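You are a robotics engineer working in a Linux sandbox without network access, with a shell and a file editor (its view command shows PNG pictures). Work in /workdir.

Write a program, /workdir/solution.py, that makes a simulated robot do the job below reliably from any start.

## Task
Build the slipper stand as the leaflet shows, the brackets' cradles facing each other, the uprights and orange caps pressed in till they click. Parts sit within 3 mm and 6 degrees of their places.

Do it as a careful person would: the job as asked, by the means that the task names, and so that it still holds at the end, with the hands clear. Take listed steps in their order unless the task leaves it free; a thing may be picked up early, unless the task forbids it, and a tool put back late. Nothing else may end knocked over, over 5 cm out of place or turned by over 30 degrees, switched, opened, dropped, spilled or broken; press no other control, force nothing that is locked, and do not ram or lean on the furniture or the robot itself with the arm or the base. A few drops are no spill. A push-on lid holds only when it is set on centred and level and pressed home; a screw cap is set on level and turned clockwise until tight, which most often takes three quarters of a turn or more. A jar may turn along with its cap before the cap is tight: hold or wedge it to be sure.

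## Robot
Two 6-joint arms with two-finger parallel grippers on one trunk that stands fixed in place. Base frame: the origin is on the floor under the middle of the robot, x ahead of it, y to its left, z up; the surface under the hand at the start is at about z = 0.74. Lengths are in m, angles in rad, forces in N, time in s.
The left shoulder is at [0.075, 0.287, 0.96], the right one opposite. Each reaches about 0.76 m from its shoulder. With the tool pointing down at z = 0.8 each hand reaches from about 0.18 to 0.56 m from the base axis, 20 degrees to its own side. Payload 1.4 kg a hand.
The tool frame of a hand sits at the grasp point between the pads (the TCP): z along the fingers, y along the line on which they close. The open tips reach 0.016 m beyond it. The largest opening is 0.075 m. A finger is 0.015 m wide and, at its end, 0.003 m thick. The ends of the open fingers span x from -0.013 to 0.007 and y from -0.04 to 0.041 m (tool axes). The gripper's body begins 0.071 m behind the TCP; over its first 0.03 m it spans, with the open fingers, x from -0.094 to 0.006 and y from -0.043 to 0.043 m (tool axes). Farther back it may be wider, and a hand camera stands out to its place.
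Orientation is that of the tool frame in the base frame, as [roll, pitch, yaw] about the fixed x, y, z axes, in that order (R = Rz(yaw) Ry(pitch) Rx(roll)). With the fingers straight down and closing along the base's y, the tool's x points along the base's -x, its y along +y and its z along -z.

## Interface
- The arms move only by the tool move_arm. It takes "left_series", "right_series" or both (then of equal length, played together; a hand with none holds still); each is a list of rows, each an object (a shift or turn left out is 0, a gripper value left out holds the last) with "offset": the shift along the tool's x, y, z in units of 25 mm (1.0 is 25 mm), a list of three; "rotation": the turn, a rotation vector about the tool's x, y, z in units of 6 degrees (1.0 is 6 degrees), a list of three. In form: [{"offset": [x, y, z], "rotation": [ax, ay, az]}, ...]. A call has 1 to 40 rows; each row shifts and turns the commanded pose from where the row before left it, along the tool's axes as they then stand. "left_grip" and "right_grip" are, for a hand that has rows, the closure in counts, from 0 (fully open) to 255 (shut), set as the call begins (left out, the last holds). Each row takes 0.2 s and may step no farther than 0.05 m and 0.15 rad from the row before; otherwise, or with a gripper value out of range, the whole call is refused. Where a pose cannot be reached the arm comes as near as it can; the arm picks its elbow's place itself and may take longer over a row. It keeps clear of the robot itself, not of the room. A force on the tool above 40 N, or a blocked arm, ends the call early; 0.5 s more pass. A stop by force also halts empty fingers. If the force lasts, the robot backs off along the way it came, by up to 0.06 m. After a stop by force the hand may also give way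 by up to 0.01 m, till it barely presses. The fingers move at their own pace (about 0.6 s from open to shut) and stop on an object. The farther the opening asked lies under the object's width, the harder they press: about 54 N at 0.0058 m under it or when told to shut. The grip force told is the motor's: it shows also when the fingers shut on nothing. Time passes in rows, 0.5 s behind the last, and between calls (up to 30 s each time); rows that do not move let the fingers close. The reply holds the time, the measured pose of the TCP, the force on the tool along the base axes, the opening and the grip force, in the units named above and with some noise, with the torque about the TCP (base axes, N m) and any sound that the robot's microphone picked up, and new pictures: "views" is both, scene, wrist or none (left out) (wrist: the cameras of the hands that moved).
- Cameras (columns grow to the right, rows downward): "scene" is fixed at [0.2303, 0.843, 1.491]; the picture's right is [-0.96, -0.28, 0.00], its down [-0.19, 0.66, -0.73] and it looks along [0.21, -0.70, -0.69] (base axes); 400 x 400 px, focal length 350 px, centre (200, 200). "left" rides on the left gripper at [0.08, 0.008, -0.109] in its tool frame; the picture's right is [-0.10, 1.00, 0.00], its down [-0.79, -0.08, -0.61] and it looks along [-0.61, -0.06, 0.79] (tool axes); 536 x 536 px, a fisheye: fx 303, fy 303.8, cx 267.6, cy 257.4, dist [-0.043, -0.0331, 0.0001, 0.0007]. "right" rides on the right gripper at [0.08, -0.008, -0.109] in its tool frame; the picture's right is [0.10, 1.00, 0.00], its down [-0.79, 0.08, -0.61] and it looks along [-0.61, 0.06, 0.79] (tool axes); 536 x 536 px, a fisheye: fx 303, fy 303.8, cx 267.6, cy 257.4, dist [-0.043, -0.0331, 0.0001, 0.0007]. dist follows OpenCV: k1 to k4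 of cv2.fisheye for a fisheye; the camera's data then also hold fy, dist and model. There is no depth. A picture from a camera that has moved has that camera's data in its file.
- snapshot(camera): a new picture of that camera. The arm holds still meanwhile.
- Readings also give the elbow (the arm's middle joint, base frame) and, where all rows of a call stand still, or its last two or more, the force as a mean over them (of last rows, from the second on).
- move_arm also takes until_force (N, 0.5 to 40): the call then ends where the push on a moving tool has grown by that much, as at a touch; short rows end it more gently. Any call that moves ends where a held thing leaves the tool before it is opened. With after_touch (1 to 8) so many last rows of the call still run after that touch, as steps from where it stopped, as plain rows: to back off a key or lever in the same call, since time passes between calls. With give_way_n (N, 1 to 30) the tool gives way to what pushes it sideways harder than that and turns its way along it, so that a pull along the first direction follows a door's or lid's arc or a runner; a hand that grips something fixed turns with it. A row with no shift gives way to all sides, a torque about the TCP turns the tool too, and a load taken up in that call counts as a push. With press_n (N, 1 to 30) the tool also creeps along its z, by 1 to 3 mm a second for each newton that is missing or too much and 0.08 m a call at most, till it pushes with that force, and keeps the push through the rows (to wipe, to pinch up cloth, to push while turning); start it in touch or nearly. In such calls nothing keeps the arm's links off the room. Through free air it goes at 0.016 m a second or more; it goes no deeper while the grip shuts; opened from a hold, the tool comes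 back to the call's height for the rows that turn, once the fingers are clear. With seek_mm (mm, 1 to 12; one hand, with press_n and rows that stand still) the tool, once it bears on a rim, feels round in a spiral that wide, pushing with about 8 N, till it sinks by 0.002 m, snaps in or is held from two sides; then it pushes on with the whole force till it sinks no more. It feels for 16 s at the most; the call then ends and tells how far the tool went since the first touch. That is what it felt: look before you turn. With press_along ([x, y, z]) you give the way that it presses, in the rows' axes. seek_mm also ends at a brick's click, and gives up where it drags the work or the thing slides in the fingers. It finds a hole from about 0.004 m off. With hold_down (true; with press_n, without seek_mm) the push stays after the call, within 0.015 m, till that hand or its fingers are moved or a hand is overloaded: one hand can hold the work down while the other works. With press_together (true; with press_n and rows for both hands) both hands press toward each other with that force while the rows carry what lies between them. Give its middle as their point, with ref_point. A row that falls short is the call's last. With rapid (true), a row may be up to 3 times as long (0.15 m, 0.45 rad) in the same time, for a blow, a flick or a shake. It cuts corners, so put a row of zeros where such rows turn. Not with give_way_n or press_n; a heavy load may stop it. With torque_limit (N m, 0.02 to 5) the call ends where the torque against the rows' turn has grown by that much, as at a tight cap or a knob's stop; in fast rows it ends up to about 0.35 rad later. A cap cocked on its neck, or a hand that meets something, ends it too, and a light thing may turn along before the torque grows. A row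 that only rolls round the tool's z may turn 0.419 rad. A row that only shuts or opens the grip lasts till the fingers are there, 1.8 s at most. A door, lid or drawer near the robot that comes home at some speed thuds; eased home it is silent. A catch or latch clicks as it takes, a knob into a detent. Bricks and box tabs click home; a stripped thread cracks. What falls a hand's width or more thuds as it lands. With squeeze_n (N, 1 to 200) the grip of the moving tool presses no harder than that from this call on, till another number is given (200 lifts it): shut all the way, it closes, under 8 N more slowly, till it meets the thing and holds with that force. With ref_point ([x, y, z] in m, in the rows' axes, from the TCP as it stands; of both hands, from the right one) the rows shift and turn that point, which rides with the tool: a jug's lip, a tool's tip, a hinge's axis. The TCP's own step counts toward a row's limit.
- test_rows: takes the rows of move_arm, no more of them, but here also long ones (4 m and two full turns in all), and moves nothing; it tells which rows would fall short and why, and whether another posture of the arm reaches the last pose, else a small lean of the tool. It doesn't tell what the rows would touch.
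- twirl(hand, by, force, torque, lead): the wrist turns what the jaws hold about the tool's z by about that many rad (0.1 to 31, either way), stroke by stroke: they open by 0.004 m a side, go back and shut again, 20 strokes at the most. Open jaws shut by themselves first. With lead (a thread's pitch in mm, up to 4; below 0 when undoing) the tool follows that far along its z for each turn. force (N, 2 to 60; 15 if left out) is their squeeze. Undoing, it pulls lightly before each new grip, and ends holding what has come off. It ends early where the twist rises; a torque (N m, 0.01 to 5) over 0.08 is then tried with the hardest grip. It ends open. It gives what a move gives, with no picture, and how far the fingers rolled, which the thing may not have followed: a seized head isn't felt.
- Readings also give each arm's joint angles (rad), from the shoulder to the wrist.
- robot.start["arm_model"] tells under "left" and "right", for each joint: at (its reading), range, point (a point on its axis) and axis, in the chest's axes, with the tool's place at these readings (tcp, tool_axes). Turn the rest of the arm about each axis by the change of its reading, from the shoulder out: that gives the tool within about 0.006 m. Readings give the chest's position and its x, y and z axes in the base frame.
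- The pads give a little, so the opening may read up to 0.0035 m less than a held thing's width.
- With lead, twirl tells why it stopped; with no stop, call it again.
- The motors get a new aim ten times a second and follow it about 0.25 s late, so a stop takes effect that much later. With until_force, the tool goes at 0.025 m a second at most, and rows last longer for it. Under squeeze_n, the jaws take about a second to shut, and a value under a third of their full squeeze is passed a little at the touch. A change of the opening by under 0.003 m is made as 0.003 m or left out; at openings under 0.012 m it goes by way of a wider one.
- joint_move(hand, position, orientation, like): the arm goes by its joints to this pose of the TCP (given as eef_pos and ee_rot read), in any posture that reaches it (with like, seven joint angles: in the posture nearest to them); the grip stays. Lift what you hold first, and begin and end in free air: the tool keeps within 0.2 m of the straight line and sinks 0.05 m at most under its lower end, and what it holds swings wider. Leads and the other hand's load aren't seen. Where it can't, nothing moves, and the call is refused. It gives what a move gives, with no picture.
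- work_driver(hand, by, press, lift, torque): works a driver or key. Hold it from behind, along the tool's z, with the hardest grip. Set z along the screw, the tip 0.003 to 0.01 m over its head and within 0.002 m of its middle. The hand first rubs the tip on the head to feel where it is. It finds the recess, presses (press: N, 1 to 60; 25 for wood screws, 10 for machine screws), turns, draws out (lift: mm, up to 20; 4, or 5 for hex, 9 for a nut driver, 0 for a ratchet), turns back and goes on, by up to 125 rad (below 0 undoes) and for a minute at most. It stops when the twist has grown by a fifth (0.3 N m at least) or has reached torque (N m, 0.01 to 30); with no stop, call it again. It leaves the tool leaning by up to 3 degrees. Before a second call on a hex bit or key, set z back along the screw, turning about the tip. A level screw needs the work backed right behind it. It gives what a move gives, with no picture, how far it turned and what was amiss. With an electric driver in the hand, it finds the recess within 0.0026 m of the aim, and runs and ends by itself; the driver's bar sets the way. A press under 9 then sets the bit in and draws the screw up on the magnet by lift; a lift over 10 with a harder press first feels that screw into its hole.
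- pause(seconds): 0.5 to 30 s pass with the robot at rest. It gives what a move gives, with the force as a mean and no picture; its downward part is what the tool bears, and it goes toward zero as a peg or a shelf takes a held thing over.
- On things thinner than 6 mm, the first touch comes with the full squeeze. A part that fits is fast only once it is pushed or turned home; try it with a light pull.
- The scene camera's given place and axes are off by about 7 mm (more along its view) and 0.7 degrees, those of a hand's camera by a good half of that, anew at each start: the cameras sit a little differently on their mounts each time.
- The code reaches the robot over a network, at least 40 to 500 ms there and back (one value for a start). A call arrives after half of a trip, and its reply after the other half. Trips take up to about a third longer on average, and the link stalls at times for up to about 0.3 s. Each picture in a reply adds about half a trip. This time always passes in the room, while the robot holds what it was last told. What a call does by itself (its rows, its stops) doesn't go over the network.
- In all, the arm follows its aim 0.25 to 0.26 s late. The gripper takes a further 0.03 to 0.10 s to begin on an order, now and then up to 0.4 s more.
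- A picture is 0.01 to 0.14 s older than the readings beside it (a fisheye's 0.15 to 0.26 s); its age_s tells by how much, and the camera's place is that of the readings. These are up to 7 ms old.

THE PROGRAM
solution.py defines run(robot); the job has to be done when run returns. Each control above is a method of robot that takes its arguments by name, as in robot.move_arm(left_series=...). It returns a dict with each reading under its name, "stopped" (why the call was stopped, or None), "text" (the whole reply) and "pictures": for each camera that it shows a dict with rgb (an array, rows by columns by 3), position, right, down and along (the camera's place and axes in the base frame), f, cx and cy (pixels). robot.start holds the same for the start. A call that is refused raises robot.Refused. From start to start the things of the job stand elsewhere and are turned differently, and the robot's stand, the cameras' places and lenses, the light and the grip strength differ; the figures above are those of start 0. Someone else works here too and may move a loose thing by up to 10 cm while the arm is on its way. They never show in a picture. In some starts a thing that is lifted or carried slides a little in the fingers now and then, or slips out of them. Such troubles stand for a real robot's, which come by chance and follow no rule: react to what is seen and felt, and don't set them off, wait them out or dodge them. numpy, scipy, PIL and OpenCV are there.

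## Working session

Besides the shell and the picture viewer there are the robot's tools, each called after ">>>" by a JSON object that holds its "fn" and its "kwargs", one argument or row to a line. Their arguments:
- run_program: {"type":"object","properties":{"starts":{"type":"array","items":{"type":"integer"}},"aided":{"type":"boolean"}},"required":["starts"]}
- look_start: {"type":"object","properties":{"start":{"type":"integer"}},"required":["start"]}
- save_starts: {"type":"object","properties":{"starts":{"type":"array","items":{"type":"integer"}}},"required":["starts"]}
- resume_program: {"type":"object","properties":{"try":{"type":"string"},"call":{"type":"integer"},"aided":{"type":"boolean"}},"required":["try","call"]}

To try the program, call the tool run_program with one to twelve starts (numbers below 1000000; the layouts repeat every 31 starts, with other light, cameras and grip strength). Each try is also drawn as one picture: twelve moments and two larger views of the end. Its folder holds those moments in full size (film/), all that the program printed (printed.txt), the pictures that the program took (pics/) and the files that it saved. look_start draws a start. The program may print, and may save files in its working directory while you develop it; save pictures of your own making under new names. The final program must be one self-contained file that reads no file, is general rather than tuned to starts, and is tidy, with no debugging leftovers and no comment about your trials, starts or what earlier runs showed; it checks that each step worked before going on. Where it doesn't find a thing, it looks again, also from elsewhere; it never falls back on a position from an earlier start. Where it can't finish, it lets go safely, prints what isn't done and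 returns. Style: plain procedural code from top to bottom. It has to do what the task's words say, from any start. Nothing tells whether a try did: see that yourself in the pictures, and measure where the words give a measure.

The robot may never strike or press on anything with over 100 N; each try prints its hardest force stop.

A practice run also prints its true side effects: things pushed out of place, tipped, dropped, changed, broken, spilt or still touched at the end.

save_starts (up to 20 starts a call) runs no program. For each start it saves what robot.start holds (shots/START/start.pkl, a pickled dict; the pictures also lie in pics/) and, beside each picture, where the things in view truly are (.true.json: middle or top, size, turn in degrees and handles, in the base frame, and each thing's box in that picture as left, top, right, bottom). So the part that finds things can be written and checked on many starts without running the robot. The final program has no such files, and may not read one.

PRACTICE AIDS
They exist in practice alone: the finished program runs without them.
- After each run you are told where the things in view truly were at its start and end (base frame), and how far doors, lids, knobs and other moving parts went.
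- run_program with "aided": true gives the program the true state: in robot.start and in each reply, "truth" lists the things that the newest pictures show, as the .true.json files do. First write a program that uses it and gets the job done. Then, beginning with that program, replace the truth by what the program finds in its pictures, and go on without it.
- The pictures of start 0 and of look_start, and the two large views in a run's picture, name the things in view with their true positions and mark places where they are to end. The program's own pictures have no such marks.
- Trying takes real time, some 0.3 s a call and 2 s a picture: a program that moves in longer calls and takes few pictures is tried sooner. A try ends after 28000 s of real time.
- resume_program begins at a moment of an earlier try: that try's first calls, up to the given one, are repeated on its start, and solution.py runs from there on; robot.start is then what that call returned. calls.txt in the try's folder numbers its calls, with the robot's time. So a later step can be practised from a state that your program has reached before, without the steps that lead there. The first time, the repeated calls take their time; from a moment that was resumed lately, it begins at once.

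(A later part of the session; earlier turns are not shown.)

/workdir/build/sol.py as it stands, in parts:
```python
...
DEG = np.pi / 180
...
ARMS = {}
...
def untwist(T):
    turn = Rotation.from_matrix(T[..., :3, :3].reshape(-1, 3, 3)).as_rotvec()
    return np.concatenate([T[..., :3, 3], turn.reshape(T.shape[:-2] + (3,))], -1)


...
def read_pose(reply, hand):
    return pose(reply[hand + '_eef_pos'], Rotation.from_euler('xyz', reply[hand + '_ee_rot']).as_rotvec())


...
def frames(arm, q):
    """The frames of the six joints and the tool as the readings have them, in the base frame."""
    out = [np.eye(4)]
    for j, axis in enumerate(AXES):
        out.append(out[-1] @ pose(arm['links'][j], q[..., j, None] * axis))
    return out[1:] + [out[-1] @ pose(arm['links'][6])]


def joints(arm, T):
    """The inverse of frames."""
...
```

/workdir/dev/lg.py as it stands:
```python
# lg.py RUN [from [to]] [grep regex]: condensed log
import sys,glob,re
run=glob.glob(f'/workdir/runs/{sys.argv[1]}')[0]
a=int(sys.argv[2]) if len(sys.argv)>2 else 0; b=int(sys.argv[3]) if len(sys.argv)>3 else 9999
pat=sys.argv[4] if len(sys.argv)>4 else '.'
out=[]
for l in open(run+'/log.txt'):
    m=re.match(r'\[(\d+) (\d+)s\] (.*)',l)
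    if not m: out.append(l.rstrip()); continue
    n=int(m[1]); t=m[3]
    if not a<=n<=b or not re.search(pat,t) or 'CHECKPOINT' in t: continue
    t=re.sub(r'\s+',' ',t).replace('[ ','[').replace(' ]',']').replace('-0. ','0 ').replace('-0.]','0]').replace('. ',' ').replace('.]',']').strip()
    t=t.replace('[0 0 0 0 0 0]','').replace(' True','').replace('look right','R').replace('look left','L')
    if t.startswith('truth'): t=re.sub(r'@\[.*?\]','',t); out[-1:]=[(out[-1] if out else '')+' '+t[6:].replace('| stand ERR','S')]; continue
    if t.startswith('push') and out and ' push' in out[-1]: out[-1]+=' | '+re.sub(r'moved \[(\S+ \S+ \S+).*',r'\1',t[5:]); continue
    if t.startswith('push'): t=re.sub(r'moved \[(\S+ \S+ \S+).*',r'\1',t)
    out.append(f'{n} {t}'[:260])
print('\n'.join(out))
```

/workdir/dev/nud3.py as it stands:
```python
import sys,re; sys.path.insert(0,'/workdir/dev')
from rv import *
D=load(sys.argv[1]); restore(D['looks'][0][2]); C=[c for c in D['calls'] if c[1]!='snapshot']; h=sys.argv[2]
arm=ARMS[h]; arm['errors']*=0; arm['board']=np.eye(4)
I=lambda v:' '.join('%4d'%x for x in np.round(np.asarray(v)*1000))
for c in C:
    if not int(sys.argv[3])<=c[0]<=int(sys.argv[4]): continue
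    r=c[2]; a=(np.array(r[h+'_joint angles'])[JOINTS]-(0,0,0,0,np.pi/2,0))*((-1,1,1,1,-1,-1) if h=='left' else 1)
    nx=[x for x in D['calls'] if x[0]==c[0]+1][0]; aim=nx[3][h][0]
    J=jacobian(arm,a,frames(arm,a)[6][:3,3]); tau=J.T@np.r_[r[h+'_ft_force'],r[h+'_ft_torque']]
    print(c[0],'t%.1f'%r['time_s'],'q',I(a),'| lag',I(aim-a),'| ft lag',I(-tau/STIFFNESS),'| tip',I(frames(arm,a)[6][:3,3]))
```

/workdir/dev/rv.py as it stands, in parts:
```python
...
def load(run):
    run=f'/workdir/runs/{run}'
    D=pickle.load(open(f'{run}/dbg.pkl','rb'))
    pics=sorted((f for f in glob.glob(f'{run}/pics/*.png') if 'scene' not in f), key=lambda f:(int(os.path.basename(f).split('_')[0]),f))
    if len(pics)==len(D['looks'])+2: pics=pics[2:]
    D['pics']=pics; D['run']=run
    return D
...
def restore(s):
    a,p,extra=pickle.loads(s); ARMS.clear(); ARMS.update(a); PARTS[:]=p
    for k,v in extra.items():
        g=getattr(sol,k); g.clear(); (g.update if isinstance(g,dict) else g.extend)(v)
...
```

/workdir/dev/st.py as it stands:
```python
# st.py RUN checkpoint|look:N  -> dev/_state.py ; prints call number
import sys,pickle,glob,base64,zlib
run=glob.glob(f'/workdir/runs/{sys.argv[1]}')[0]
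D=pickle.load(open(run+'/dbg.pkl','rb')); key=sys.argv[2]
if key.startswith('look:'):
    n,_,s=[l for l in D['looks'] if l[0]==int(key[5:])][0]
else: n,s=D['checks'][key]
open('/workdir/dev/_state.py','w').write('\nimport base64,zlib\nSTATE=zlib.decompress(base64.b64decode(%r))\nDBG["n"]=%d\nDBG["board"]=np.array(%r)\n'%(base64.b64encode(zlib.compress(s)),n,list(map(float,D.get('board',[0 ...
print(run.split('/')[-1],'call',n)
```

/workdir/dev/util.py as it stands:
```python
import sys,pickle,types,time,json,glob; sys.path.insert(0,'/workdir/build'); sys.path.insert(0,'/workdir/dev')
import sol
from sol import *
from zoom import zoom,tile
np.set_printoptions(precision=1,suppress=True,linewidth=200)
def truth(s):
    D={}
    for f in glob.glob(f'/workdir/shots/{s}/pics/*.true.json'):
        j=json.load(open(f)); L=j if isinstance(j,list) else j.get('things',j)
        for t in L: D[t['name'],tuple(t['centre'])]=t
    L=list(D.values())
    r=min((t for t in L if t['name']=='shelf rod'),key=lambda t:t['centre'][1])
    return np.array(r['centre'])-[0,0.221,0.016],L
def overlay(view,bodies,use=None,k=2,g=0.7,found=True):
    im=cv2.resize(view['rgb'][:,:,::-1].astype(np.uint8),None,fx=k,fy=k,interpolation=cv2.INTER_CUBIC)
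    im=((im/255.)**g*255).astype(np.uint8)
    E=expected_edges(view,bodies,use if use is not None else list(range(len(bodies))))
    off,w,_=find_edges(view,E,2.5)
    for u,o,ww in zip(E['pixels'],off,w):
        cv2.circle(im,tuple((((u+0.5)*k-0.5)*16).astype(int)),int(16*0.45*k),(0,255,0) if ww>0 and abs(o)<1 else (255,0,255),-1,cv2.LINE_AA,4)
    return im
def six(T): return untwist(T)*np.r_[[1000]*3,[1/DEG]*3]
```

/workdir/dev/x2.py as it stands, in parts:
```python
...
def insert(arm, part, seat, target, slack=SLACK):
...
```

```bash
cd /workdir && cp -r src src_v3 && python dev/lg.py 013_start1 0 200 | cut -c1-230
```

```text
4 travel left 8s miss [1.9 -0.8 1.8] q [-31 19 95 70 -19 79] w 0.0302
5 L 0.99 jump [6.2 -4.5 3.1] stand [0.4 -0.1 0]
6 travel left 4s miss [-0.4 -0.5 0.2] q [-3 32 88 66 -9 66] w 0.0302
7 L 0.95 jump [-1.2 1.6 0] stand [0 0.1 0]
8 travel left 3s miss [0.3 -0.5 1.5] q [-21 33 96 63 -5 28] w 0.0302
9 L 0.95 jump [-0.3 1.3 -0.5] stand [-0.1 0.1 0]
11 travel right 12s miss [-2 0.6 1.3] q [-2 23 89 67 -20 88] w 0.0302
12 R 0.90 jump [6 -1.2 2.6] stand [-0.1 -0.1 0]
13 travel right 9s miss [2.3 1.8 1.9] q [19 15 102 68 7 -49] w 0.0302
14 R 0.69 jump [0.5 2.3 -0.9] stand [0 0.1 0]
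15 travel right 6s miss [2.1 1.8 -1] q [25 38 73 70 20 -83] w 0.0302
16 R 0.82 jump [0.4 -0.3 -0.2] stand [0 0 0]
16 PICK_OUT 3 cpu 12 bracket10 [35, -275, 0, 0, 0, 10, 0, -10, 0]; bracket11 [35, -215, 0, 0, 0, 10, 0, 10, 0]; cap12 [-104, -353, 15, 0, 0, 10, 0, 10, 0]; cap13 [-103, -246, 16, 0, 0, 10, 0, 10, 0]; cap14 [-16, -374, 15, 0, 0, 10
16 PLAN tube3 right cost 18.7 grasp [-2 -1 -13 -31 117 18] to [125 150 101 0 0 20] final cpu 1
18 travel right 30s miss [2.1 -0.3 2.6] q [-25 11 143 -20 -45 -34] w 0.0302
19 R 0.82 jump [-1.8 2.4 -2.2] stand [-0.1 0 0] | tube3 75/80 [0.2 0.2 -0.1 -0.1 0.1 0] tube3 ERR[0.2 0.2 -0.1] y-90.0 t0 S[0.1 0.1 0]@[3
21 R 0.81 jump [-0.4 0 -1.4] stand [0 0 0] | tube3 56/64  tube3 ERR[0.2 0.2 -0.1] y-90.0 t0 S[0.1 0.1 0]@[3
22 settle [2 -0.1 -0.2 0.1 -0.1 0.2] -> [2 -0.1 -0.2 0.1 -0.1 0.2] n 0
26 settle [4.6 1.4 -5.4 0.1 -0.1 0.2] -> [-2 -0.2 -0.3 0.2 0.1 0.4] n 4 False
28 PICK w 0.0119
29 R 0.81 jump [-0.6 1 -0.6] stand [0 0 0] | tube3 47/55 [-0.1 0 0 0 0 0] tube3 ERR[0.8 -0.2 -0.5] y-90.0 t1 S[0.1 0.1 0]@[3
31 travel right 15s miss [-1.7 0 -12.3] q [46 65 44 9 -3 -1] w 0.0119
32 R 0.83 jump [-0.5 -5.3 -7.5] stand [0.7 -1.9 0] | tube3 38/59 [-1.5 -0.2 -0.8 0 0 0.1] tube3 ERR[0.4 -2 1] y-70.0 t1 S[0.8 -1.7 0]
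34 R 0.82 jump [-0.3 -1.3 -1.2] stand [0 -0.1 0] | tube3 52/58 [2 0.1 1.1 0 0 0] tube3 ERR[-0.2 -1.7 -1.5] y-70.0 t0 S[0.8 -1.8 0]
36 settle [2.2 1.4 0 0.3 -0.3 -0.1] -> [-0.8 0.1 3.5 -0.1 0.2 0.4] n 2
43 lower (-1.4 -1.3 -25.3) (0.6 0.2 -21.6) (0.9 0.1 -21.5) (-0.3 -0.2 -22.1) (0.2 0.5 -15.9) (0.2 0.3 -15.8) (0.4 0.2 -15.4) end [0.4 0.2 -15.4 0.3 0.1 0.2] F [-4.5 -4.8 4.3]
44 push 5 -4.4 -2.8 -11.1 | 9 -1.4 0.7 -1.6
45 PRESS False
46 push 13 -1.4 -1.2 -6 | 17 -2.6 0.1 -3.8
48 TEXT move_arm stopped in row 2 (right hand): the arm was blocked; the commanded pose is now the measured one
48 push 21 1.3 -2.7 4.3
49 TEXT move_arm heard: snap / stopped in row 8 (right hand): the arm was blocked; the commanded pose is now the measured one
49 push 25 -9.6 -8.5 -5.9
49 PRESS
50 push 0 8.8 8.5 5.7
50 PUT
51 push 0 5.5 6 0.2
54 R 0.82 jump [0.6 -1.1 -0.7] stand [0 0.9 0] | tube3 71/92 [0.2 0.5 0 0.1 0 0] tube3 ERR[1.8 -1.2 0] y-73.0 t0 S[2.7 -2 0]
54 MOVED tube3 clicked fresh
54 PLAN tube2 right cost 12.3 grasp [-2 0 17 -12 140 4] to [-64 149 101 0 0 50] final cpu 1
56 travel right 17s miss [-9.4 -5.6 6.9] q [2 6 127 7 -4 -6] w 0.0281
57 R 0.85 jump [2.7 4.1 1.8] stand [-1.9 1.6 -0.2] | tube2 57/109 [-1.2 4.3 -0.2 -2.9 -0.8 0] tube2 ERR[3.8 0.3 -0.2] y-90.0 t5 S[0.9 -0.4 0]
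59 R 0.85 jump [-0.2 -1.4 0.4] stand [-0.1 0.1 0] | tube2 45/91 [-0.4 1.3 -0.1 -1 -0.3 0] tube2 ERR[1.4 0.6 -0.3] y-89.0 t5 S[0.8 -0.4 0]
59 PICK False w 0.0281
59 MOVED tube2
59 PLAN tube5 right cost 12.3 grasp [-2 0 17 0 140 0] to [-66 151 101 0 0 60] final cpu 1
60 travel right 7s miss [-0.5 -11.2 7.9] q [-4 20 110 10 -2 -4] w 0.0281
61 R 0.86 jump [0 1.7 0.9] stand [-0.6 0.6 -0.1] | tube5 78/85 [0.1 0.5 0 -0.5 0 0] tube5 ERR[-2.9 0.5 0] y-90.0 t2 S[0.2 0.3 0]
63 R 0.87 jump [-1.7 0.4 -1.3] stand [0 0 0] | tube5 9/92  tube5 ERR[1.1 -4.5 0] y-93.0 t5 S[0.2 0.3 0]
63 PICK False w 0.0281
63 MOVED tube5
63 PLAN tube5 right cost 12.3 grasp [-2 0 17 0 140 0] to [-66 152 101 0 0 60] final cpu 1
64 travel right 9s miss [-2.5 -13.1 -4] q [-24 41 77 58 -18 96] w 0.0311
65 R 0.78 jump [2.3 -0.6 -0.4] stand [0 0 0]
67 travel right 14s miss [-10.7 -16.5 -3.1] q [21 28 88 55 28 -101] w 0.0311
68 R 0.83 jump [-0.1 -1.5 0.1] stand [0 0 0]
68 LOST tube5
68 PICK_OUT 2 cpu 1 tube5 None;
68 INSPECT tube5 [([-122, -387, 9, -5, 8, -3, -9, -5, 1], 0), ([-107, -394, 8, 5, -8, 2, 9, 5, 0], 0), ([-104, -387, 0, -1, 3, 10, -9, -5, 0], 0)]
69 travel right 5s miss [-3.5 -8.1 -2.6] q [23 47 62 74 19 -77] w 0.0311
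70 R 0.80 jump [1.6 0.1 0.2] stand [0 0 0]
71 travel right 3s miss [-17.6 -12.5 -16.5] q [5 43 60 72 11 -86] w 0.0311
72 R 0.65 jump [-0.8 0.9 -0.5] stand [0 0 0]
72 PICK_OUT 2 cpu 1 tube5 None;
74 travel right 13s miss [-15.9 -6.5 -11.6] q [-27 44 64 70 -18 82] w 0.0311
75 R 0.76 jump [0.2 0.2 -0.9] stand [0 0 0]
75 PICK_OUT 3 cpu 1 tube5 None;
77 travel right 14s miss [-13.6 -9.1 -15.7] q [34 39 73 65 19 -85] w 0.0311
78 R 0.91 jump [0.3 -0.1 0.5] stand [-0.2 -0.1 0]
78 PICK_OUT 3 cpu 1 tube5 None;
79 travel right 7s miss [-15.2 -12 0.5] q [11 15 106 61 9 -60] w 0.0311
80 R 0.75 jump [1 0.9 0.2] stand [0 0 0]
80 PICK_OUT 3 cpu 1 tube5 None;
81 travel right 6s miss [-6.8 -5.7 -3.5] q [34 26 90 69 5 -36] w 0.0311
82 R 0.74 jump [1.9 -0.1 0.3] stand [0 0 0]
82 PICK_OUT 3 cpu 1 tube5 None;
83 travel right 6s miss [3.1 -7.4 -5.9] q [31 37 70 51 -4 -9] w 0.0311
84 R 0.92 jump [-1 0.1 -0.2] stand [0 -0.4 0]
84 PICK_OUT 3 cpu 1 tube5 None;
85 travel right 6s miss [-11.7 -9.4 -13.3] q [30 39 67 74 -9 59] w 0.0311
86 R 0.94 jump [1.5 0.3 0.2] stand [0 0 -0.1]
86 PICK_OUT 3 cpu 1 tube5 None;
88 travel left 16s miss [-3 -8.5 3.6] q [-20 32 81 50 3 8] w 0.0302
89 L 0.93 jump [-2 -0.4 -0.3] stand [0.4 0.1 0]
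89 PICK_OUT 3 cpu 1 tube5 None;
90 travel left 6s miss [-3.2 -7 10.8] q [-40 22 96 66 -1 59] w 0.0302
91 L 0.98 jump [0.1 -0.4 0.9] stand [0 0.2 0]
91 PICK_OUT 3 cpu 1 tube5 None;
93 travel left 12s miss [-4.2 -9.3 -1.7] q [19 40 74 68 19 -91] w 0.0302
94 L 0.91 jump [0.6 -1.5 -0.9] stand [0 0.1 0]
94 PICK_OUT 3 cpu 1 tube5 None;
96 travel left 11s miss [-3.5 -5.2 1] q [-24 13 110 64 -10 64] w 0.0302
97 L 0.95 jump [-0.6 -0.4 0.7] stand [-0.1 0.1 0]
97 PICK_OUT 3 cpu 1 tube5 None;
98 travel left 7s miss [-0.6 -7.5 -1.6] q [-2 44 67 72 -21 86] w 0.0302
99 L 0.97 jump [0.2 -2.7 -0.8] stand [0 0 0]
99 PICK_OUT 3 cpu 1 tube5 None;
100 travel left 7s miss [-5.4 -3.1 -2] q [22 25 89 68 -1 12] w 0.0302
101 L 0.89 jump [-0.2 0.2 1.1] stand [-0.1 0.1 0]
101 PICK_OUT 3 cpu 1 tube5 None;
101 SEARCH False
101 PLAN tube2 right cost 12.4 grasp [-2 -1 17 -36 136 13] to [-66 152 101 0 0 30] final cpu 1
103 travel right 12s miss [-3.3 -5.8 -12.6] q [-29 38 88 62 -26 70] w 0.0311
104 R 0.76 jump [1 -0.3 -0.1] stand [0 0 0]
105 travel right 8s miss [-7.6 -6.8 -0.6] q [11 33 63 72 -3 -19] w 0.0311
106 R 0.81 jump [-0.8 -1.2 0.9] stand [0 -0.1 0]
106 LOST tube2
106 PICK_OUT 2 cpu 1 tube2 None; tube5 None;
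106 INSPECT tube2 [([-115, -396, -1, 2, -10, 1, 10, 2, -2], 0), ([-101, -398, -5, -2, 10, -1, -10, -3, -1], 0), ([-104, -391, -4, 0, 1, 10, -10, -2, 0], 0)]
107 travel right 5s miss [-12.7 -7.4 1] q [27 35 77 69 9 -73] w 0.0311
108 R 0.72 jump [0 -0.9 -0.2] stand [-0.1 0.1 0]
109 travel right 4s miss [-9.3 -6.9 -6.8] q [12 38 70 73 9 -58] w 0.0311
110 R 0.66 jump [1.2 1.5 0.3] stand [0.1 -0.1 0]
110 PICK_OUT 2 cpu 1 tube2 None; tube5 None;
111 travel right 5s miss [-3.1 -1.8 -8.6] q [14 40 63 69 -7 -46] w 0.0311
112 R 0.64 jump [-0.3 -2.6 0] stand [0 0 0]
112 PICK_OUT 3 cpu 1 tube2 None; tube5 None;
113 travel right 9s miss [-12.7 -6.6 -17.4] q [-5 39 62 65 5 24] w 0.0311
114 R 0.71 jump [-0.2 1.7 -0.3] stand [0 0 0]
114 PICK_OUT 3 cpu 1 tube2 None; tube5 None;
115 travel right 7s miss [-50.4 -0.4 3.5] q [-7 24 99 55 -16 63] w 0.0316
116 R 0.80 jump [0.9 0.1 -0.1] stand [0.1 0.1 0]
116 PICK_OUT 3 cpu 1 tube2 None; tube5 None;
117 travel right 4s miss [-6.2 -8.6 5.8] q [-25 24 95 67 -5 46] w 0.0311
118 R 0.70 jump [3.3 0.2 -0.1] stand [0 0 0]
118 PICK_OUT 3 cpu 1 tube2 None; tube5 None;
119 travel right 9s miss [-3.9 0.3 -10.6] q [28 38 67 54 -8 -19] w 0.0311
120 R 0.89 jump [0.7 -0.7 -0.1] stand [-0.4 -0.3 0]
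120 PICK_OUT 3 cpu 1 tube2 None; tube5 None;
121 travel right 4s miss [-15.1 -11.4 -9.8] q [42 40 64 72 -3 12] w 0.0311
122 R 0.96 jump [0.7 0.8 -0.8] stand [0 -0.3 0]
122 PICK_OUT 3 cpu 1 tube2 None; tube5 None;
124 travel left 15s miss [4.8 -3.5 5.2] q [-22 32 82 50 -1 -3] w 0.0302
125 L 0.90 jump [-0.3 1.4 -0.3] stand [0.2 -0.2 0]
125 PICK_OUT 3 cpu 1 tube2 None; tube5 None;
126 travel left 6s miss [-1.1 -6.3 3.2] q [-3 24 100 64 19 -74] w 0.0302
127 L 0.97 jump [1.1 -0.2 0.6] stand [0.2 0.1 0]
127 PICK_OUT 3 cpu 1 tube2 None; tube5 None;
128 travel left 5s miss [-4.9 -1.4 -5.3] q [19 40 74 68 20 -93] w 0.0302
129 L 0.92 jump [0.3 0.2 -1.3] stand [0 0.2 0]
129 PICK_OUT 3 cpu 1 tube2 None; tube5 None;
131 travel left 11s miss [0.5 -3.7 3.9] q [-30 27 97 72 -15 47] w 0.0302
132 L 0.95 jump [0.5 -0.1 -0.2] stand [-0.2 0 0]
132 PICK_OUT 3 cpu 1 tube2 None; tube5 None;
133 travel left 6s miss [4.2 -3.9 2.3] q [-9 38 87 58 -30 90] w 0.0302
134 L 0.98 jump [-0.1 -1 -0.9] stand [0 0 0]
134 PICK_OUT 3 cpu 1 tube2 None; tube5 None;
135 travel left 8s miss [-7.1 -2.4 -3.5] q [25 25 88 68 0 -6] w 0.0302
136 L 0.91 jump [0.7 0.1 1.1] stand [0.1 0.3 0]
136 PICK_OUT 3 cpu 1 tube2 None; tube5 None;
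136 SEARCH False
136 PLAN tube4 right cost 12.2 grasp [-2 0 17 -12 140 4] to [-66 152 101 0 0 50] final cpu 0
138 travel right 12s miss [0.7 -10.3 -11.1] q [2 17 111 11 -5 -7] w 0.0281
139 R 0.75 jump [0 0.9 -0.3] stand [-0.1 0.1 0] | tube4 72/88 [-0.2 1.3 0 -1 -0.2 0] tube4 ERR[-0.2 0.3 0] y-90.0 t2 S[1.2 1.3 0]
141 R 0.75 jump [0.2 1 0.1] stand [-0.1 0.1 0] | tube4 81/94 [0.3 -1.3 0.1 0.8 0.2 0] tube4 ERR[2.1 1 0.1] y-90.0 t0 S[1.1 1.4 0]
143 settle [-2 -5.3 -9.9 1.2 0.9 -0.7] -> [-0.5 0.3 -1.1 0.9 -0.2 0.3] n 1
145 settle [1.5 0.7 -6.7 0.9 -0.2 0.3] -> [0.1 -0.6 0.5 0.3 -0.4 0] n 2
147 PICK w 0.0119
148 R 0.79 jump [-0.1 -1.5 -0.4] stand [-0.1 0.1 0] | tube4 47/60 [0 0 0 0.1 0 -0.1] tube4 ERR[3.3 1.4 0.3] y-89.0 t2 S[1 1.4 0]
149 travel right 7s miss [-5.9 -2.8 -3.5] q [60 48 58 32 -2 3] w 0.0119
150 R 0.87 jump [-1.8 -0.6 -2.1] stand [-0.1 -0.5 0] | tube4 37/45 [-0.6 0.1 -0.6 -0.1 0 0.1] tube4 ERR[1 2.8 -0.2] y-40.0 t1 S[0.9 1 0]
152 R 0.86 jump [-0.1 -0.5 -0.5] stand [0 -0.1 0] | tube4 28/42 [0.4 0.1 0.4 -0.1 0 0.1] tube4 ERR[1.4 2.3 -1.1] y-40.0 t2 S[0.9 0.8 0]
156 settle [-8.5 -13.1 -14.5 -1.8 0.1 -0.2] -> [-0.2 -0.1 -0.6 0.8 -1 -0.2] n 4
162 lower (0.6 1.2 -19.1) (0.8 0.7 -19.2) (0.2 -0.0 -5.9) (0.4 -0.1 -0.5) (0.4 -0.5 -0.2) (0.7 -0.8 -0.4) end [0.7 -0.8 -0.4 2.2 -1.4 -0.6] F [-1.9 -2.8 6.9]
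163 push 5 0.4 1.5 0 | 9 -1.4 -0.4 1.1
164 PRESS False
165 push 13 -0.9 -0.6 0 | 17 -2.5 -1.3 0 | 21 -1 -0.6 -0.3 | 25 -1.6 0 -1 | 29 -2.3 -2.5 -6.8
169 PRESS False
170 TEXT move_arm right hand out of reach, approached as far as the arm can: row 5 (row 5: the arm is stretched; short by 0.012 m and 0.017 rad)
171 push 0 5.4 -0.6 3.9
172 R 0.88 jump [0.2 -1.1 5.2] stand [-1.3 2.6 -0.9] | tube4 20/41 [0.1 -0.4 0.1 0 0 0] tube4 ERR[1.7 0 -0.9] y-37.0 t2 S[4.6 0.4 0]
174 R 0.88 jump [-1.3 -2.1 -6.6] stand [-1.3 -1.3 -0.1] | tube4 19/46 [0.1 0.2 0.1 0 0 0] tube4 ERR[1.9 -0.5 0.6] y-35.0 t2 S[3.3 0.1 0]
178 settle [5.3 10.2 9.8 8.6 -5.1 -3.8] -> [3.9 7.2 -7.1 7.5 -4.6 -3.4] n 4 False
180 lower (-5.0 -7.2 -38.8) (-1.5 -2.6 -46.1) end [-1.5 -2.6 -46.1 5.3 -3.2 -3.4] F [-0.9 -0.8 0.4]
181 push 5 -6.2 -12.3 -13.2 | 9 -7.3 -11.6 -10.4
182 PRESS False
183 push 0 0.4 -0.4 -0.5
184 R 0.88 jump [-0.6 -0.3 -0.6] stand [-0.2 -0.2 0] | tube4 19/46  tube4 ERR[1.5 -0.2 -0.2] y-35.0 t4 S[3.1 0.9 0]
184 feel [0.2 0.5 -1.3] ERR[1.7 0.2 -1.5]@[-72 146 121] y-35.0 t4
186 R 0.88 jump [0 -1 -0.7] stand [-0.2 -0.2 0] | tube4 22/49  tube4 ERR[2.2 0.1 -1.5] y-35.0 t3 S[2.9 0.7 0]
190 settle [8.1 15.3 -4.2 8.7 -5.6 -3.3] -> [-15.1 -24.1 -30.4 1 -0.9 -3.8] n 4 False
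192 lower (-1.9 -3.6 -60.7) (0.7 -0.2 -61.8) end [0.7 -0.2 -61.8 4.3 -3.4 -3.9] F [2.3 3.2 -1.4]
193 push 5 -15.8 -28.3 -34.3
193 PRESS False
194 push 0 -5.5 -8.7 -16.2
195 R 0.92 jump [0.1 1.4 0.2] stand [-0.2 -0.4 0] | tube4 24/54  tube4 ERR[0.8 -2.1 -2] y-34.0 t7 S[2.7 0.3 0]
197 R 0.90 jump [-0.2 -0.6 -0.4] stand [0 0.3 0] | tube4 17/49  tube4 ERR[1.7 0.2 -1.9] y-34.0 t7 S[2.7 0.6 0]
198 travel right 4s miss [-7 1.5 22.7] q [61 50 59 30 2 4] w 0.0122
199 R 0.93 jump [-0.3 1.4 0] stand [-0.1 -0.4 0] | tube4 16/41  tube4 ERR[2.1 -0.3 -2.3] y-38.0 t6 S[2.6 0.2 0]
```

View /workdir/runs/013_start8/film.png

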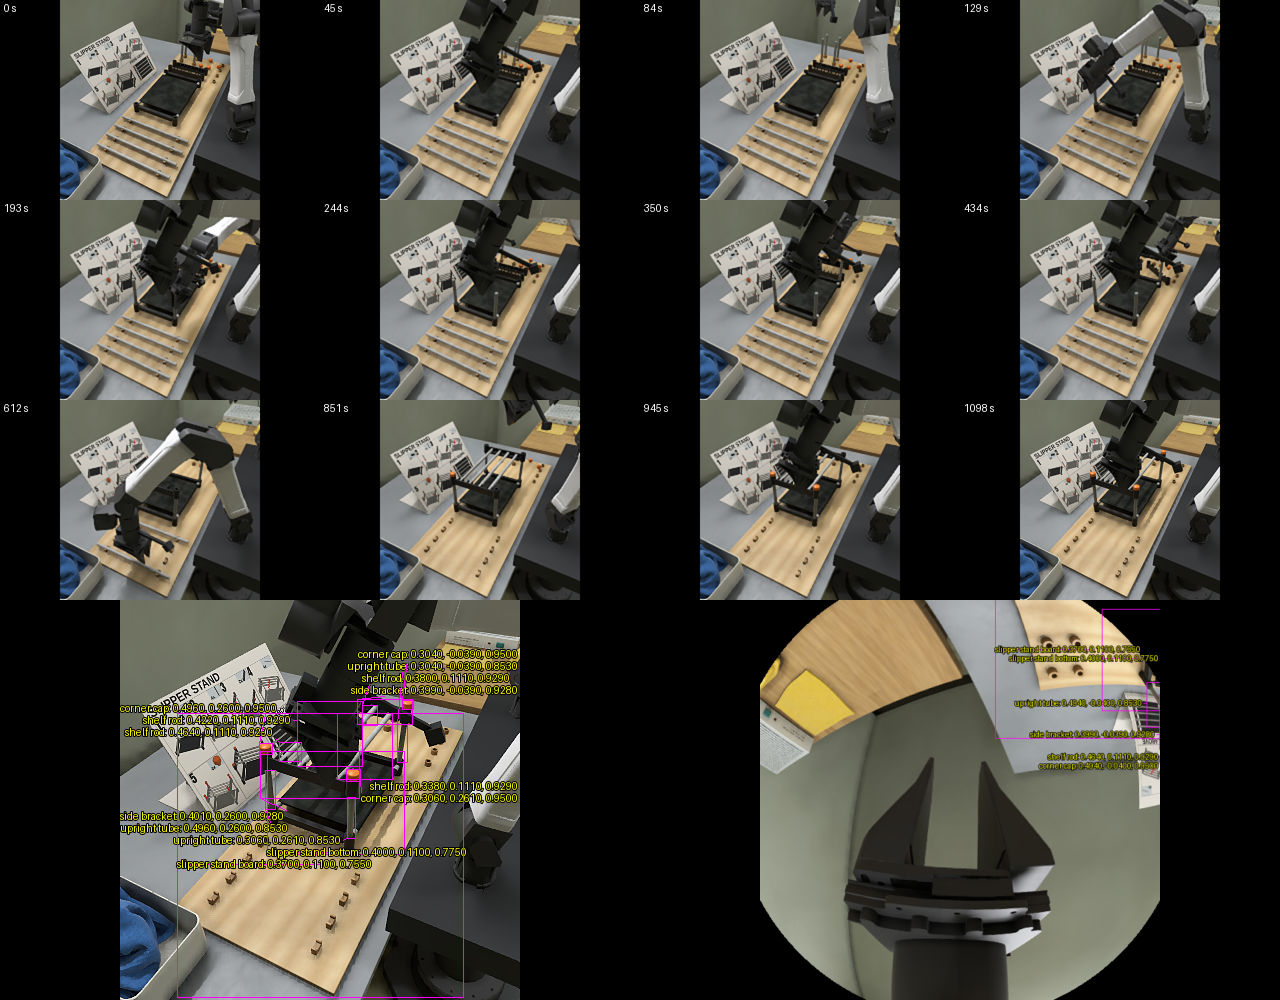

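```bash
cd /workdir && cat > dev/blk.py <<'E'
import sys; sys.path.insert(0,'/workdir/dev')
from rv import *
np.set_printoptions(precision=0)
rows=[]
for run in sorted(glob.glob('/workdir/runs/01[23]*')):
    D=load(run.split('/')[-1]); restore(D['looks'][0][2]); C=[c for c in D['calls'] if c[1]!='snapshot']
    for p,c,x in zip(C,C[1:],C[2:]):
        r=c[2]
        for h,arm in ARMS.items():
            a0,a1=c[3][h][0],x[3][h][0]
            if np.abs(a1-a0).max()==0 and not (r['stopped'] and h in r['text'].split('stopped')[-1][:40]): continue
            M=read_pose(r,h); d=untwist(inv(M)@frames(arm,a1)[6]); d0=untwist(inv(read_pose(p[2],h))@frames(arm,a0)[6])
            rows.append((run[-11:],c[0],h,r['stopped'],norm(d[:3])*1000,norm(d[3:])/DEG,norm(d0[:3])*1000,norm(d0[3:])/DEG,r[h+'_ft_force'],(a0-joints(arm,read_pose(p[2],h)))*1000,(a1-joints(arm,M))*1000))
for r in rows:
    if r[3]: print('STOP',r[0],r[1],r[2],r[3][:30],'before: %.0f mm %.0f deg'%r[6:8],r[9],r[8])
ok=[r for r in rows if not r[3]]
for r in sorted(ok,key=lambda r:-r[4])[:10]: print(r[0],r[1],r[2],'%.0f mm %.0f deg'%r[4:6],r[10],r[8])
print()
for r in sorted(ok,key=lambda r:-r[5])[:6]: print(r[0],r[1],r[2],'%.0f mm %.0f deg'%r[4:6],r[10],r[8])
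E
python dev/blk.py; python dev/nud3.py 013_start1 right 43 57 | cut -c1-190
```

```text
STOP /012_start1 373 right stopped in row 1 (right hand): before: 58 mm 11 deg [ 12.  68.  41.  88. -33.  -6.] [-2.6, -0.3, -0.9]
STOP 012_start11 218 left stopped in row 2 (left hand):  before: 24 mm 4 deg [ 0.  7. 66. -9. -2. -2.] [1.1, -0.4, 0.3]
STOP 012_start14 809 left stopped in row 9 (left hand):  before: 23 mm 2 deg [  3. -37.  -9.  19.  16.   2.] [1.0, -0.2, -0.6]
STOP /013_start1 48 right stopped in row 2 (right hand): before: 221 mm 33 deg [  1. 166.  96. 322.  16.   2.] [-5.6, -7.2, 0.6]
STOP /013_start1 49 right stopped in row 8 (right hand): before: 0 mm 0 deg [-0.  1. -2. -0. -0. -0.] [-4.5, -4.4, 4.3]
STOP 013_start11 585 right stopped in row 2 (right hand): before: 192 mm 35 deg [  0. 164. 125. 323. -41.   7.] [-0.3, 0.3, 1.3]
012_start11 385 right 303 mm 16 deg [ -119.   496.   886. -1496.  -317.  -179.] [1.2, -1.0, -2.5]
012_start11 462 right 223 mm 33 deg [  3. 167.  92. 325.  -2.   2.] [-1.0, -3.5, 21.6]
/012_start1 57 right 221 mm 33 deg [  2. 165.  97. 317.  -5.  -3.] [0.2, 0.1, 17.9]
/013_start1 47 right 221 mm 33 deg [  1. 166.  96. 322.  16.   2.] [2.4, 1.3, 19.5]
013_start11 81 right 219 mm 34 deg [  2. 154. 110. 323.  -5.   6.] [1.4, 1.7, 18.4]
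013_start11 584 right 192 mm 35 deg [  0. 164. 125. 323. -41.   7.] [1.1, 1.0, 23.3]
012_start11 461 right 191 mm 28 deg [  2. 141.  77. 279.  -0.   1.] [-2.3, -5.2, 16.1]
/012_start1 56 right 189 mm 28 deg [  0. 138.  88. 260.  -5.  -2.] [0.5, 0.5, 16.6]
012_start30 57 right 183 mm 28 deg [  2. 151.  95. 248.  19.  -1.] [1.8, 0.5, 19.8]
013_start27 84 right 182 mm 29 deg [  0. 147. 106. 255.  17.  -3.] [-0.5, 0.4, 19.1]

/012_start1 573 right 156 mm 43 deg [  69.   74.   46.  515. -404.   91.] [20.0, -10.0, 6.3]
/012_start1 572 right 150 mm 42 deg [  73.   74.   43.  491. -392.   86.] [20.3, -11.3, 6.6]
/012_start1 571 right 143 mm 40 deg [  57.   75.   40.  470. -378.   82.] [17.9, -9.6, 6.8]
/012_start1 574 right 133 mm 39 deg [  36.   65.    9.  471. -380.   93.] [13.4, -9.2, 1.0]
/012_start1 570 right 134 mm 39 deg [  34.   73.   40.  450. -362.   77.] [16.8, -7.8, 4.9]
/012_start1 575 right 137 mm 39 deg [  62.   71.   22.  460. -370.   96.] [16.2, -9.8, 2.3]
43 t118.4 q  813 1185  799   66  -60   -2 | lag    7   46    7  -32   13  -12 | ft lag    0   26    5  -42    4   -8 | tip  538  220  867
44 t119.4 q  812 1192  819   70  -61   -2 | lag   -1   65   26  113    1    3 | ft lag   -1   61   44  172    6   -4 | tip  535  215  852
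45 t120.4 q  813 1196  819   73  -61    0 | lag    1  100   66  176    5   -1 | ft lag   12   80   54  192  -18    3 | tip  533  215  849
46 t121.5 q  815 1204  826   68  -61    2 | lag    1  128   79  254    9   -1 | ft lag   -9  120   79  276   25  -11 | tip  531  215  841
47 t122.6 q  817 1208  831   68  -63    2 | lag    0  164  101  319   15    1 | ft lag    7  166  109  377   -1    1 | tip  529  215  837
48 t124.2 q  813 1168  885   17  -60    0 | lag    0    0    0    1    0    0 | ft lag    6   -7  -21 -124   -4    4 | tip  532  214  850
49 t126.9 q  815 1121  995  -28  -60   -3 | lag    0    0    0   -1    1    0 | ft lag   -2   23    1  -45  -13   21 | tip  523  205  842
50 t128.0 q  815 1162  899   10  -60   -5 | lag    1  -41   97  -40   -2    2 | ft lag    7    4  -17 -120  -12    8 | tip  530  213  849
51 t129.0 q  815 1216  787   70  -58   -5 | lag    0  -51  109  -59   -4   -1 | ft lag   13    9  -11 -100  -23    6 | tip  536  219  850
52 t130.9 q  813 1218  778   73  -58   -5 | lag    2  -53  118  -62   -4   -1 | ft lag    1   -4    0    6   -6    2 | tip  538  219  852
53 t133.1 q  808 1108  897  110  -68   -7 | lag  -10 -124  123  -71  -14  -11 | ft lag   -1   14   24  139   -7   -4 | tip  526  204  868
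55 t143.2 q  281 -677 1967  110 -103  -99 | lag  -83  -85   53  -16  -68    9 | ft lag   -6    9   16   64   25  -12 | tip  361 -200 1289
56 t150.3 q   37  105 2210  129  -68 -101 | lag  -42  -31   38   -1  -28    6 | ft lag   -1    2   -6  -33    3    0 | tip  449 -279  889
```

```bash
cd /workdir && python dev/st.py 013_start1 look:34 && sed -n 40,52p runs/013_start1/calls.txt | cut -c1-120; python - <<'E'
import pickle,numpy as np
D=pickle.load(open('/workdir/runs/013_start1/dbg.pkl','rb'))
c=[c for c in D['calls'] if c[0]==55][0]; print(c[2]['text'][-300:])
c=[c for c in D['calls'] if c[0]==48][0]; print(c[3]['right'][0].tolist()); print(c[2]['text'][-400:])
E
python dev/lg.py 013_start11 570 600 | cut -c1-200;  python dev/lg.py 012_start1 368 376 | cut -c1-200 | head -8; python dev/lg.py 012_start11 212 220 | cut -c1-200 | head -8
```

```text
: 0.0
right_joint angles: [0.281, -0.677, 0.0, 1.967, 0.11, 1.468, -0.099]
right_elbow: [-0.0802, -0.3399, 1.166]
right joints allow a turn about the tool's z of: [2.094, -1.745]
chest position: [-0.0001, 0.0001, 0.9602]
chest axes: [[1.0, 0.0, 0.0], [0.0, 1.0, 0.0], [0.0, 0.0, 1.0]]
stops so far: 2
[0.8171492955888365, 1.3719365154731769, 0.9319648056906661, 0.3866234025244693, -0.04754915549769704, 0.002619736088698006]
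rce: 58.4
right_joint angles: [0.813, 1.168, 0.0, 0.885, 0.017, 1.511, 0.0]
right_elbow: [0.24, -0.1089, 1.064]
right joints allow a turn about the tool's z of: [2.094, -2.094]
chest position: [-0.0001, 0.0001, 0.9602]
chest axes: [[1.0, -0.0001, 0.0], [0.0001, 1.0, 0.0], [0.0, 0.0, 1.0]]
stops so far: 1
stopped in row 2 (right hand): the arm was blocked; the commanded pose is now the measured one
571 travel right 10s miss [-1.2 -0.6 -1.5] q [30 43 55 34 4 4] w 0.0224
572 R 0.87 jump [-0.3 -1 -2.5] stand [0.2 0.4 0] | cap12 15/33  cap12 ERR[-0.2 -0.8 -0.9] y-103.0 t1 S[-0.3 0.2 0]
574 R 0.87 jump [-0.1 -0.1 0.1] stand [0.1 0.1 0] | cap12 19/32 [0 0.1 0 0 0 0] cap12 ERR[0.2 0 -0.9] y-102.0 t1 S[-0.1 0.3 0]
576 settle [-0.9 -4.1 -5 -0.4 0.2 -0.5] -> [-0.2 0 2 0.7 0 0.1] n 2
579 lower (-1.1 -0.3 -8.7) (-1.1 -0.2 -8.6) (-1.4 -0.8 -8.8) end [-1.4 -0.8 -8.8 1 -0.2 0.1] F [-0.7 -0.5 3.6]
580 push 5 -1.4 -1.5 -6.7 | 9 0.2 -0.4 0
581 PRESS False
582 push 13 -1.3 -0.4 -0.5 | 17 -0.7 -1.1 -1.9 | 21 -1.1 -0.1 -3.2
585 TEXT move_arm heard: snap / stopped in row 2 (right hand): the arm was blocked (hand on something outside); the commanded pose is now the measured one
585 push 25 0 1.3 0.3
585 PRESS
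586 push 0 2.2 -0.7 2.5
586 PUT
587 push 0 -0.2 0.4 0.3
590 R 0.87 jump [0 0.3 0.7] stand [0 0 0] | cap12 26/30 [0 -0.1 0 0.1 -0.1 0] cap12 ERR[0.3 -0.1 -0.7] y-106.0 t0 S[-0.1 0.2 0]
590 MOVED cap12 clicked fresh
590 PLAN cap14 right cost 8.9 grasp [-3 -1 11 -14 159 2] to [-72 -157 201 0 0 20] final cpu 0
591 travel right 4s miss [9.7 8.1 5.2] q [13 39 91 54 1 14] w 0.0304
592 R 0.68 jump [1.8 0.7 0.7] stand [0.1 -0.1 0]
593 travel right 6s miss [4.5 5.5 2.8] q [-1 51 74 68 -2 19] w 0.0304
594 R 0.74 jump [1.3 0.7 0] stand [0 0 0]
594 INSPECT cap14 [([-89, -401, 16, 0, 0, 10, 0, 10, 0], (27.6)), ([-88, -400, 13, 0, -8, 6, 10, 0, 0], 0), ([-88, -401, 13, 6, -6, 6, 7, 7, 0], 0)] ERR[0.3 -0.2 -0.2]@[-89 -401 12] y-176.0 t0
594 PLAN cap14 right cost 8.9 grasp [-3 -1 11 -14 159 2] to [-72 -158 201 0 0 20] final cpu 0
595 travel right 8s miss [0 5 -1.4] q [10 13 127 23 1 0] w 0.0394
596 R 0.80 jump [0 0.7 0.8] stand [-0.1 -0.1 0] | cap14 31/32 [-0.6 -0.3 0 0 0 0] cap14 ERR[-0.3 -0.5 -0.2] y-176.0 t0 S[-0.2 0.1 0]
598 R 0.78 jump [-0.9 -0.1 -0.5] stand [-0.1 0 0] | cap14 30/35 [-0.1 0.2 0 0 0 0] cap14 ERR[-0.4 -0.3 -0.2] y-176.0 t0 S[-0.3 0.1 0]
600 settle [4.2 2.3 -1.6 0.4 -0.8 -0.7] -> [-0.3 0 -1.7 -0.2 0.3 -0.7] n 1
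372 settle [-0.9 -0.3 7.3 -3.1 8.4 4] -> [-12.9 -6.2 -2.9 -4.7 10.7 -1.5] n 6 False
373 TEXT move_arm stopped in row 1 (right hand): the arm was blocked; the commanded pose is now the measured one
373 lower (-17.0 -6.4 -29.5) end [-17 -6.4 -29.5 -5 11.5 -1.3] F [-2.6 -0.3 -0.9]
374 push 5 -10.7 -6.8 -20 | 0 -0.4 -0.9 -0.2
375 PRESS False
376 refit tube4 25/47 -> 35/45 [-2.6 -1.7 2.8 -4.2 7.2 -0.7]
376 R 0.66 jump [-2 23 6.8] stand [-37.1 -11.5 12.5] | tube4 35/45 [2.7 0.4 -3.6 0.1 8.7 0.7] tube4 ERR[2.3 34.3 5.4] y-49.0 t6 S[6.1 38.6 -16
216 TEXT move_arm left hand out of reach, approached as far as the arm can: row 1 (row 1: the arm can't take that pose from this posture; short by 0.011 m and 0.0 rad)
218 TEXT move_arm stopped in row 2 (left hand): the arm was blocked; the commanded pose is now the measured one
218 settle [24.6 -0.2 6 -0.3 -7.6 0.5] -> [-2.5 1.4 -18.7 0.1 -1.8 1.8] n 7 FalseTraceback (most recent call last):
  File "/workdir/dev/st.py", line 6, in <module>
    n,_,s=[l for l in D['looks'] if l[0]==int(key[5:])][0]
    ^^^^^
ValueError: too many values to unpack (expected 3)
```

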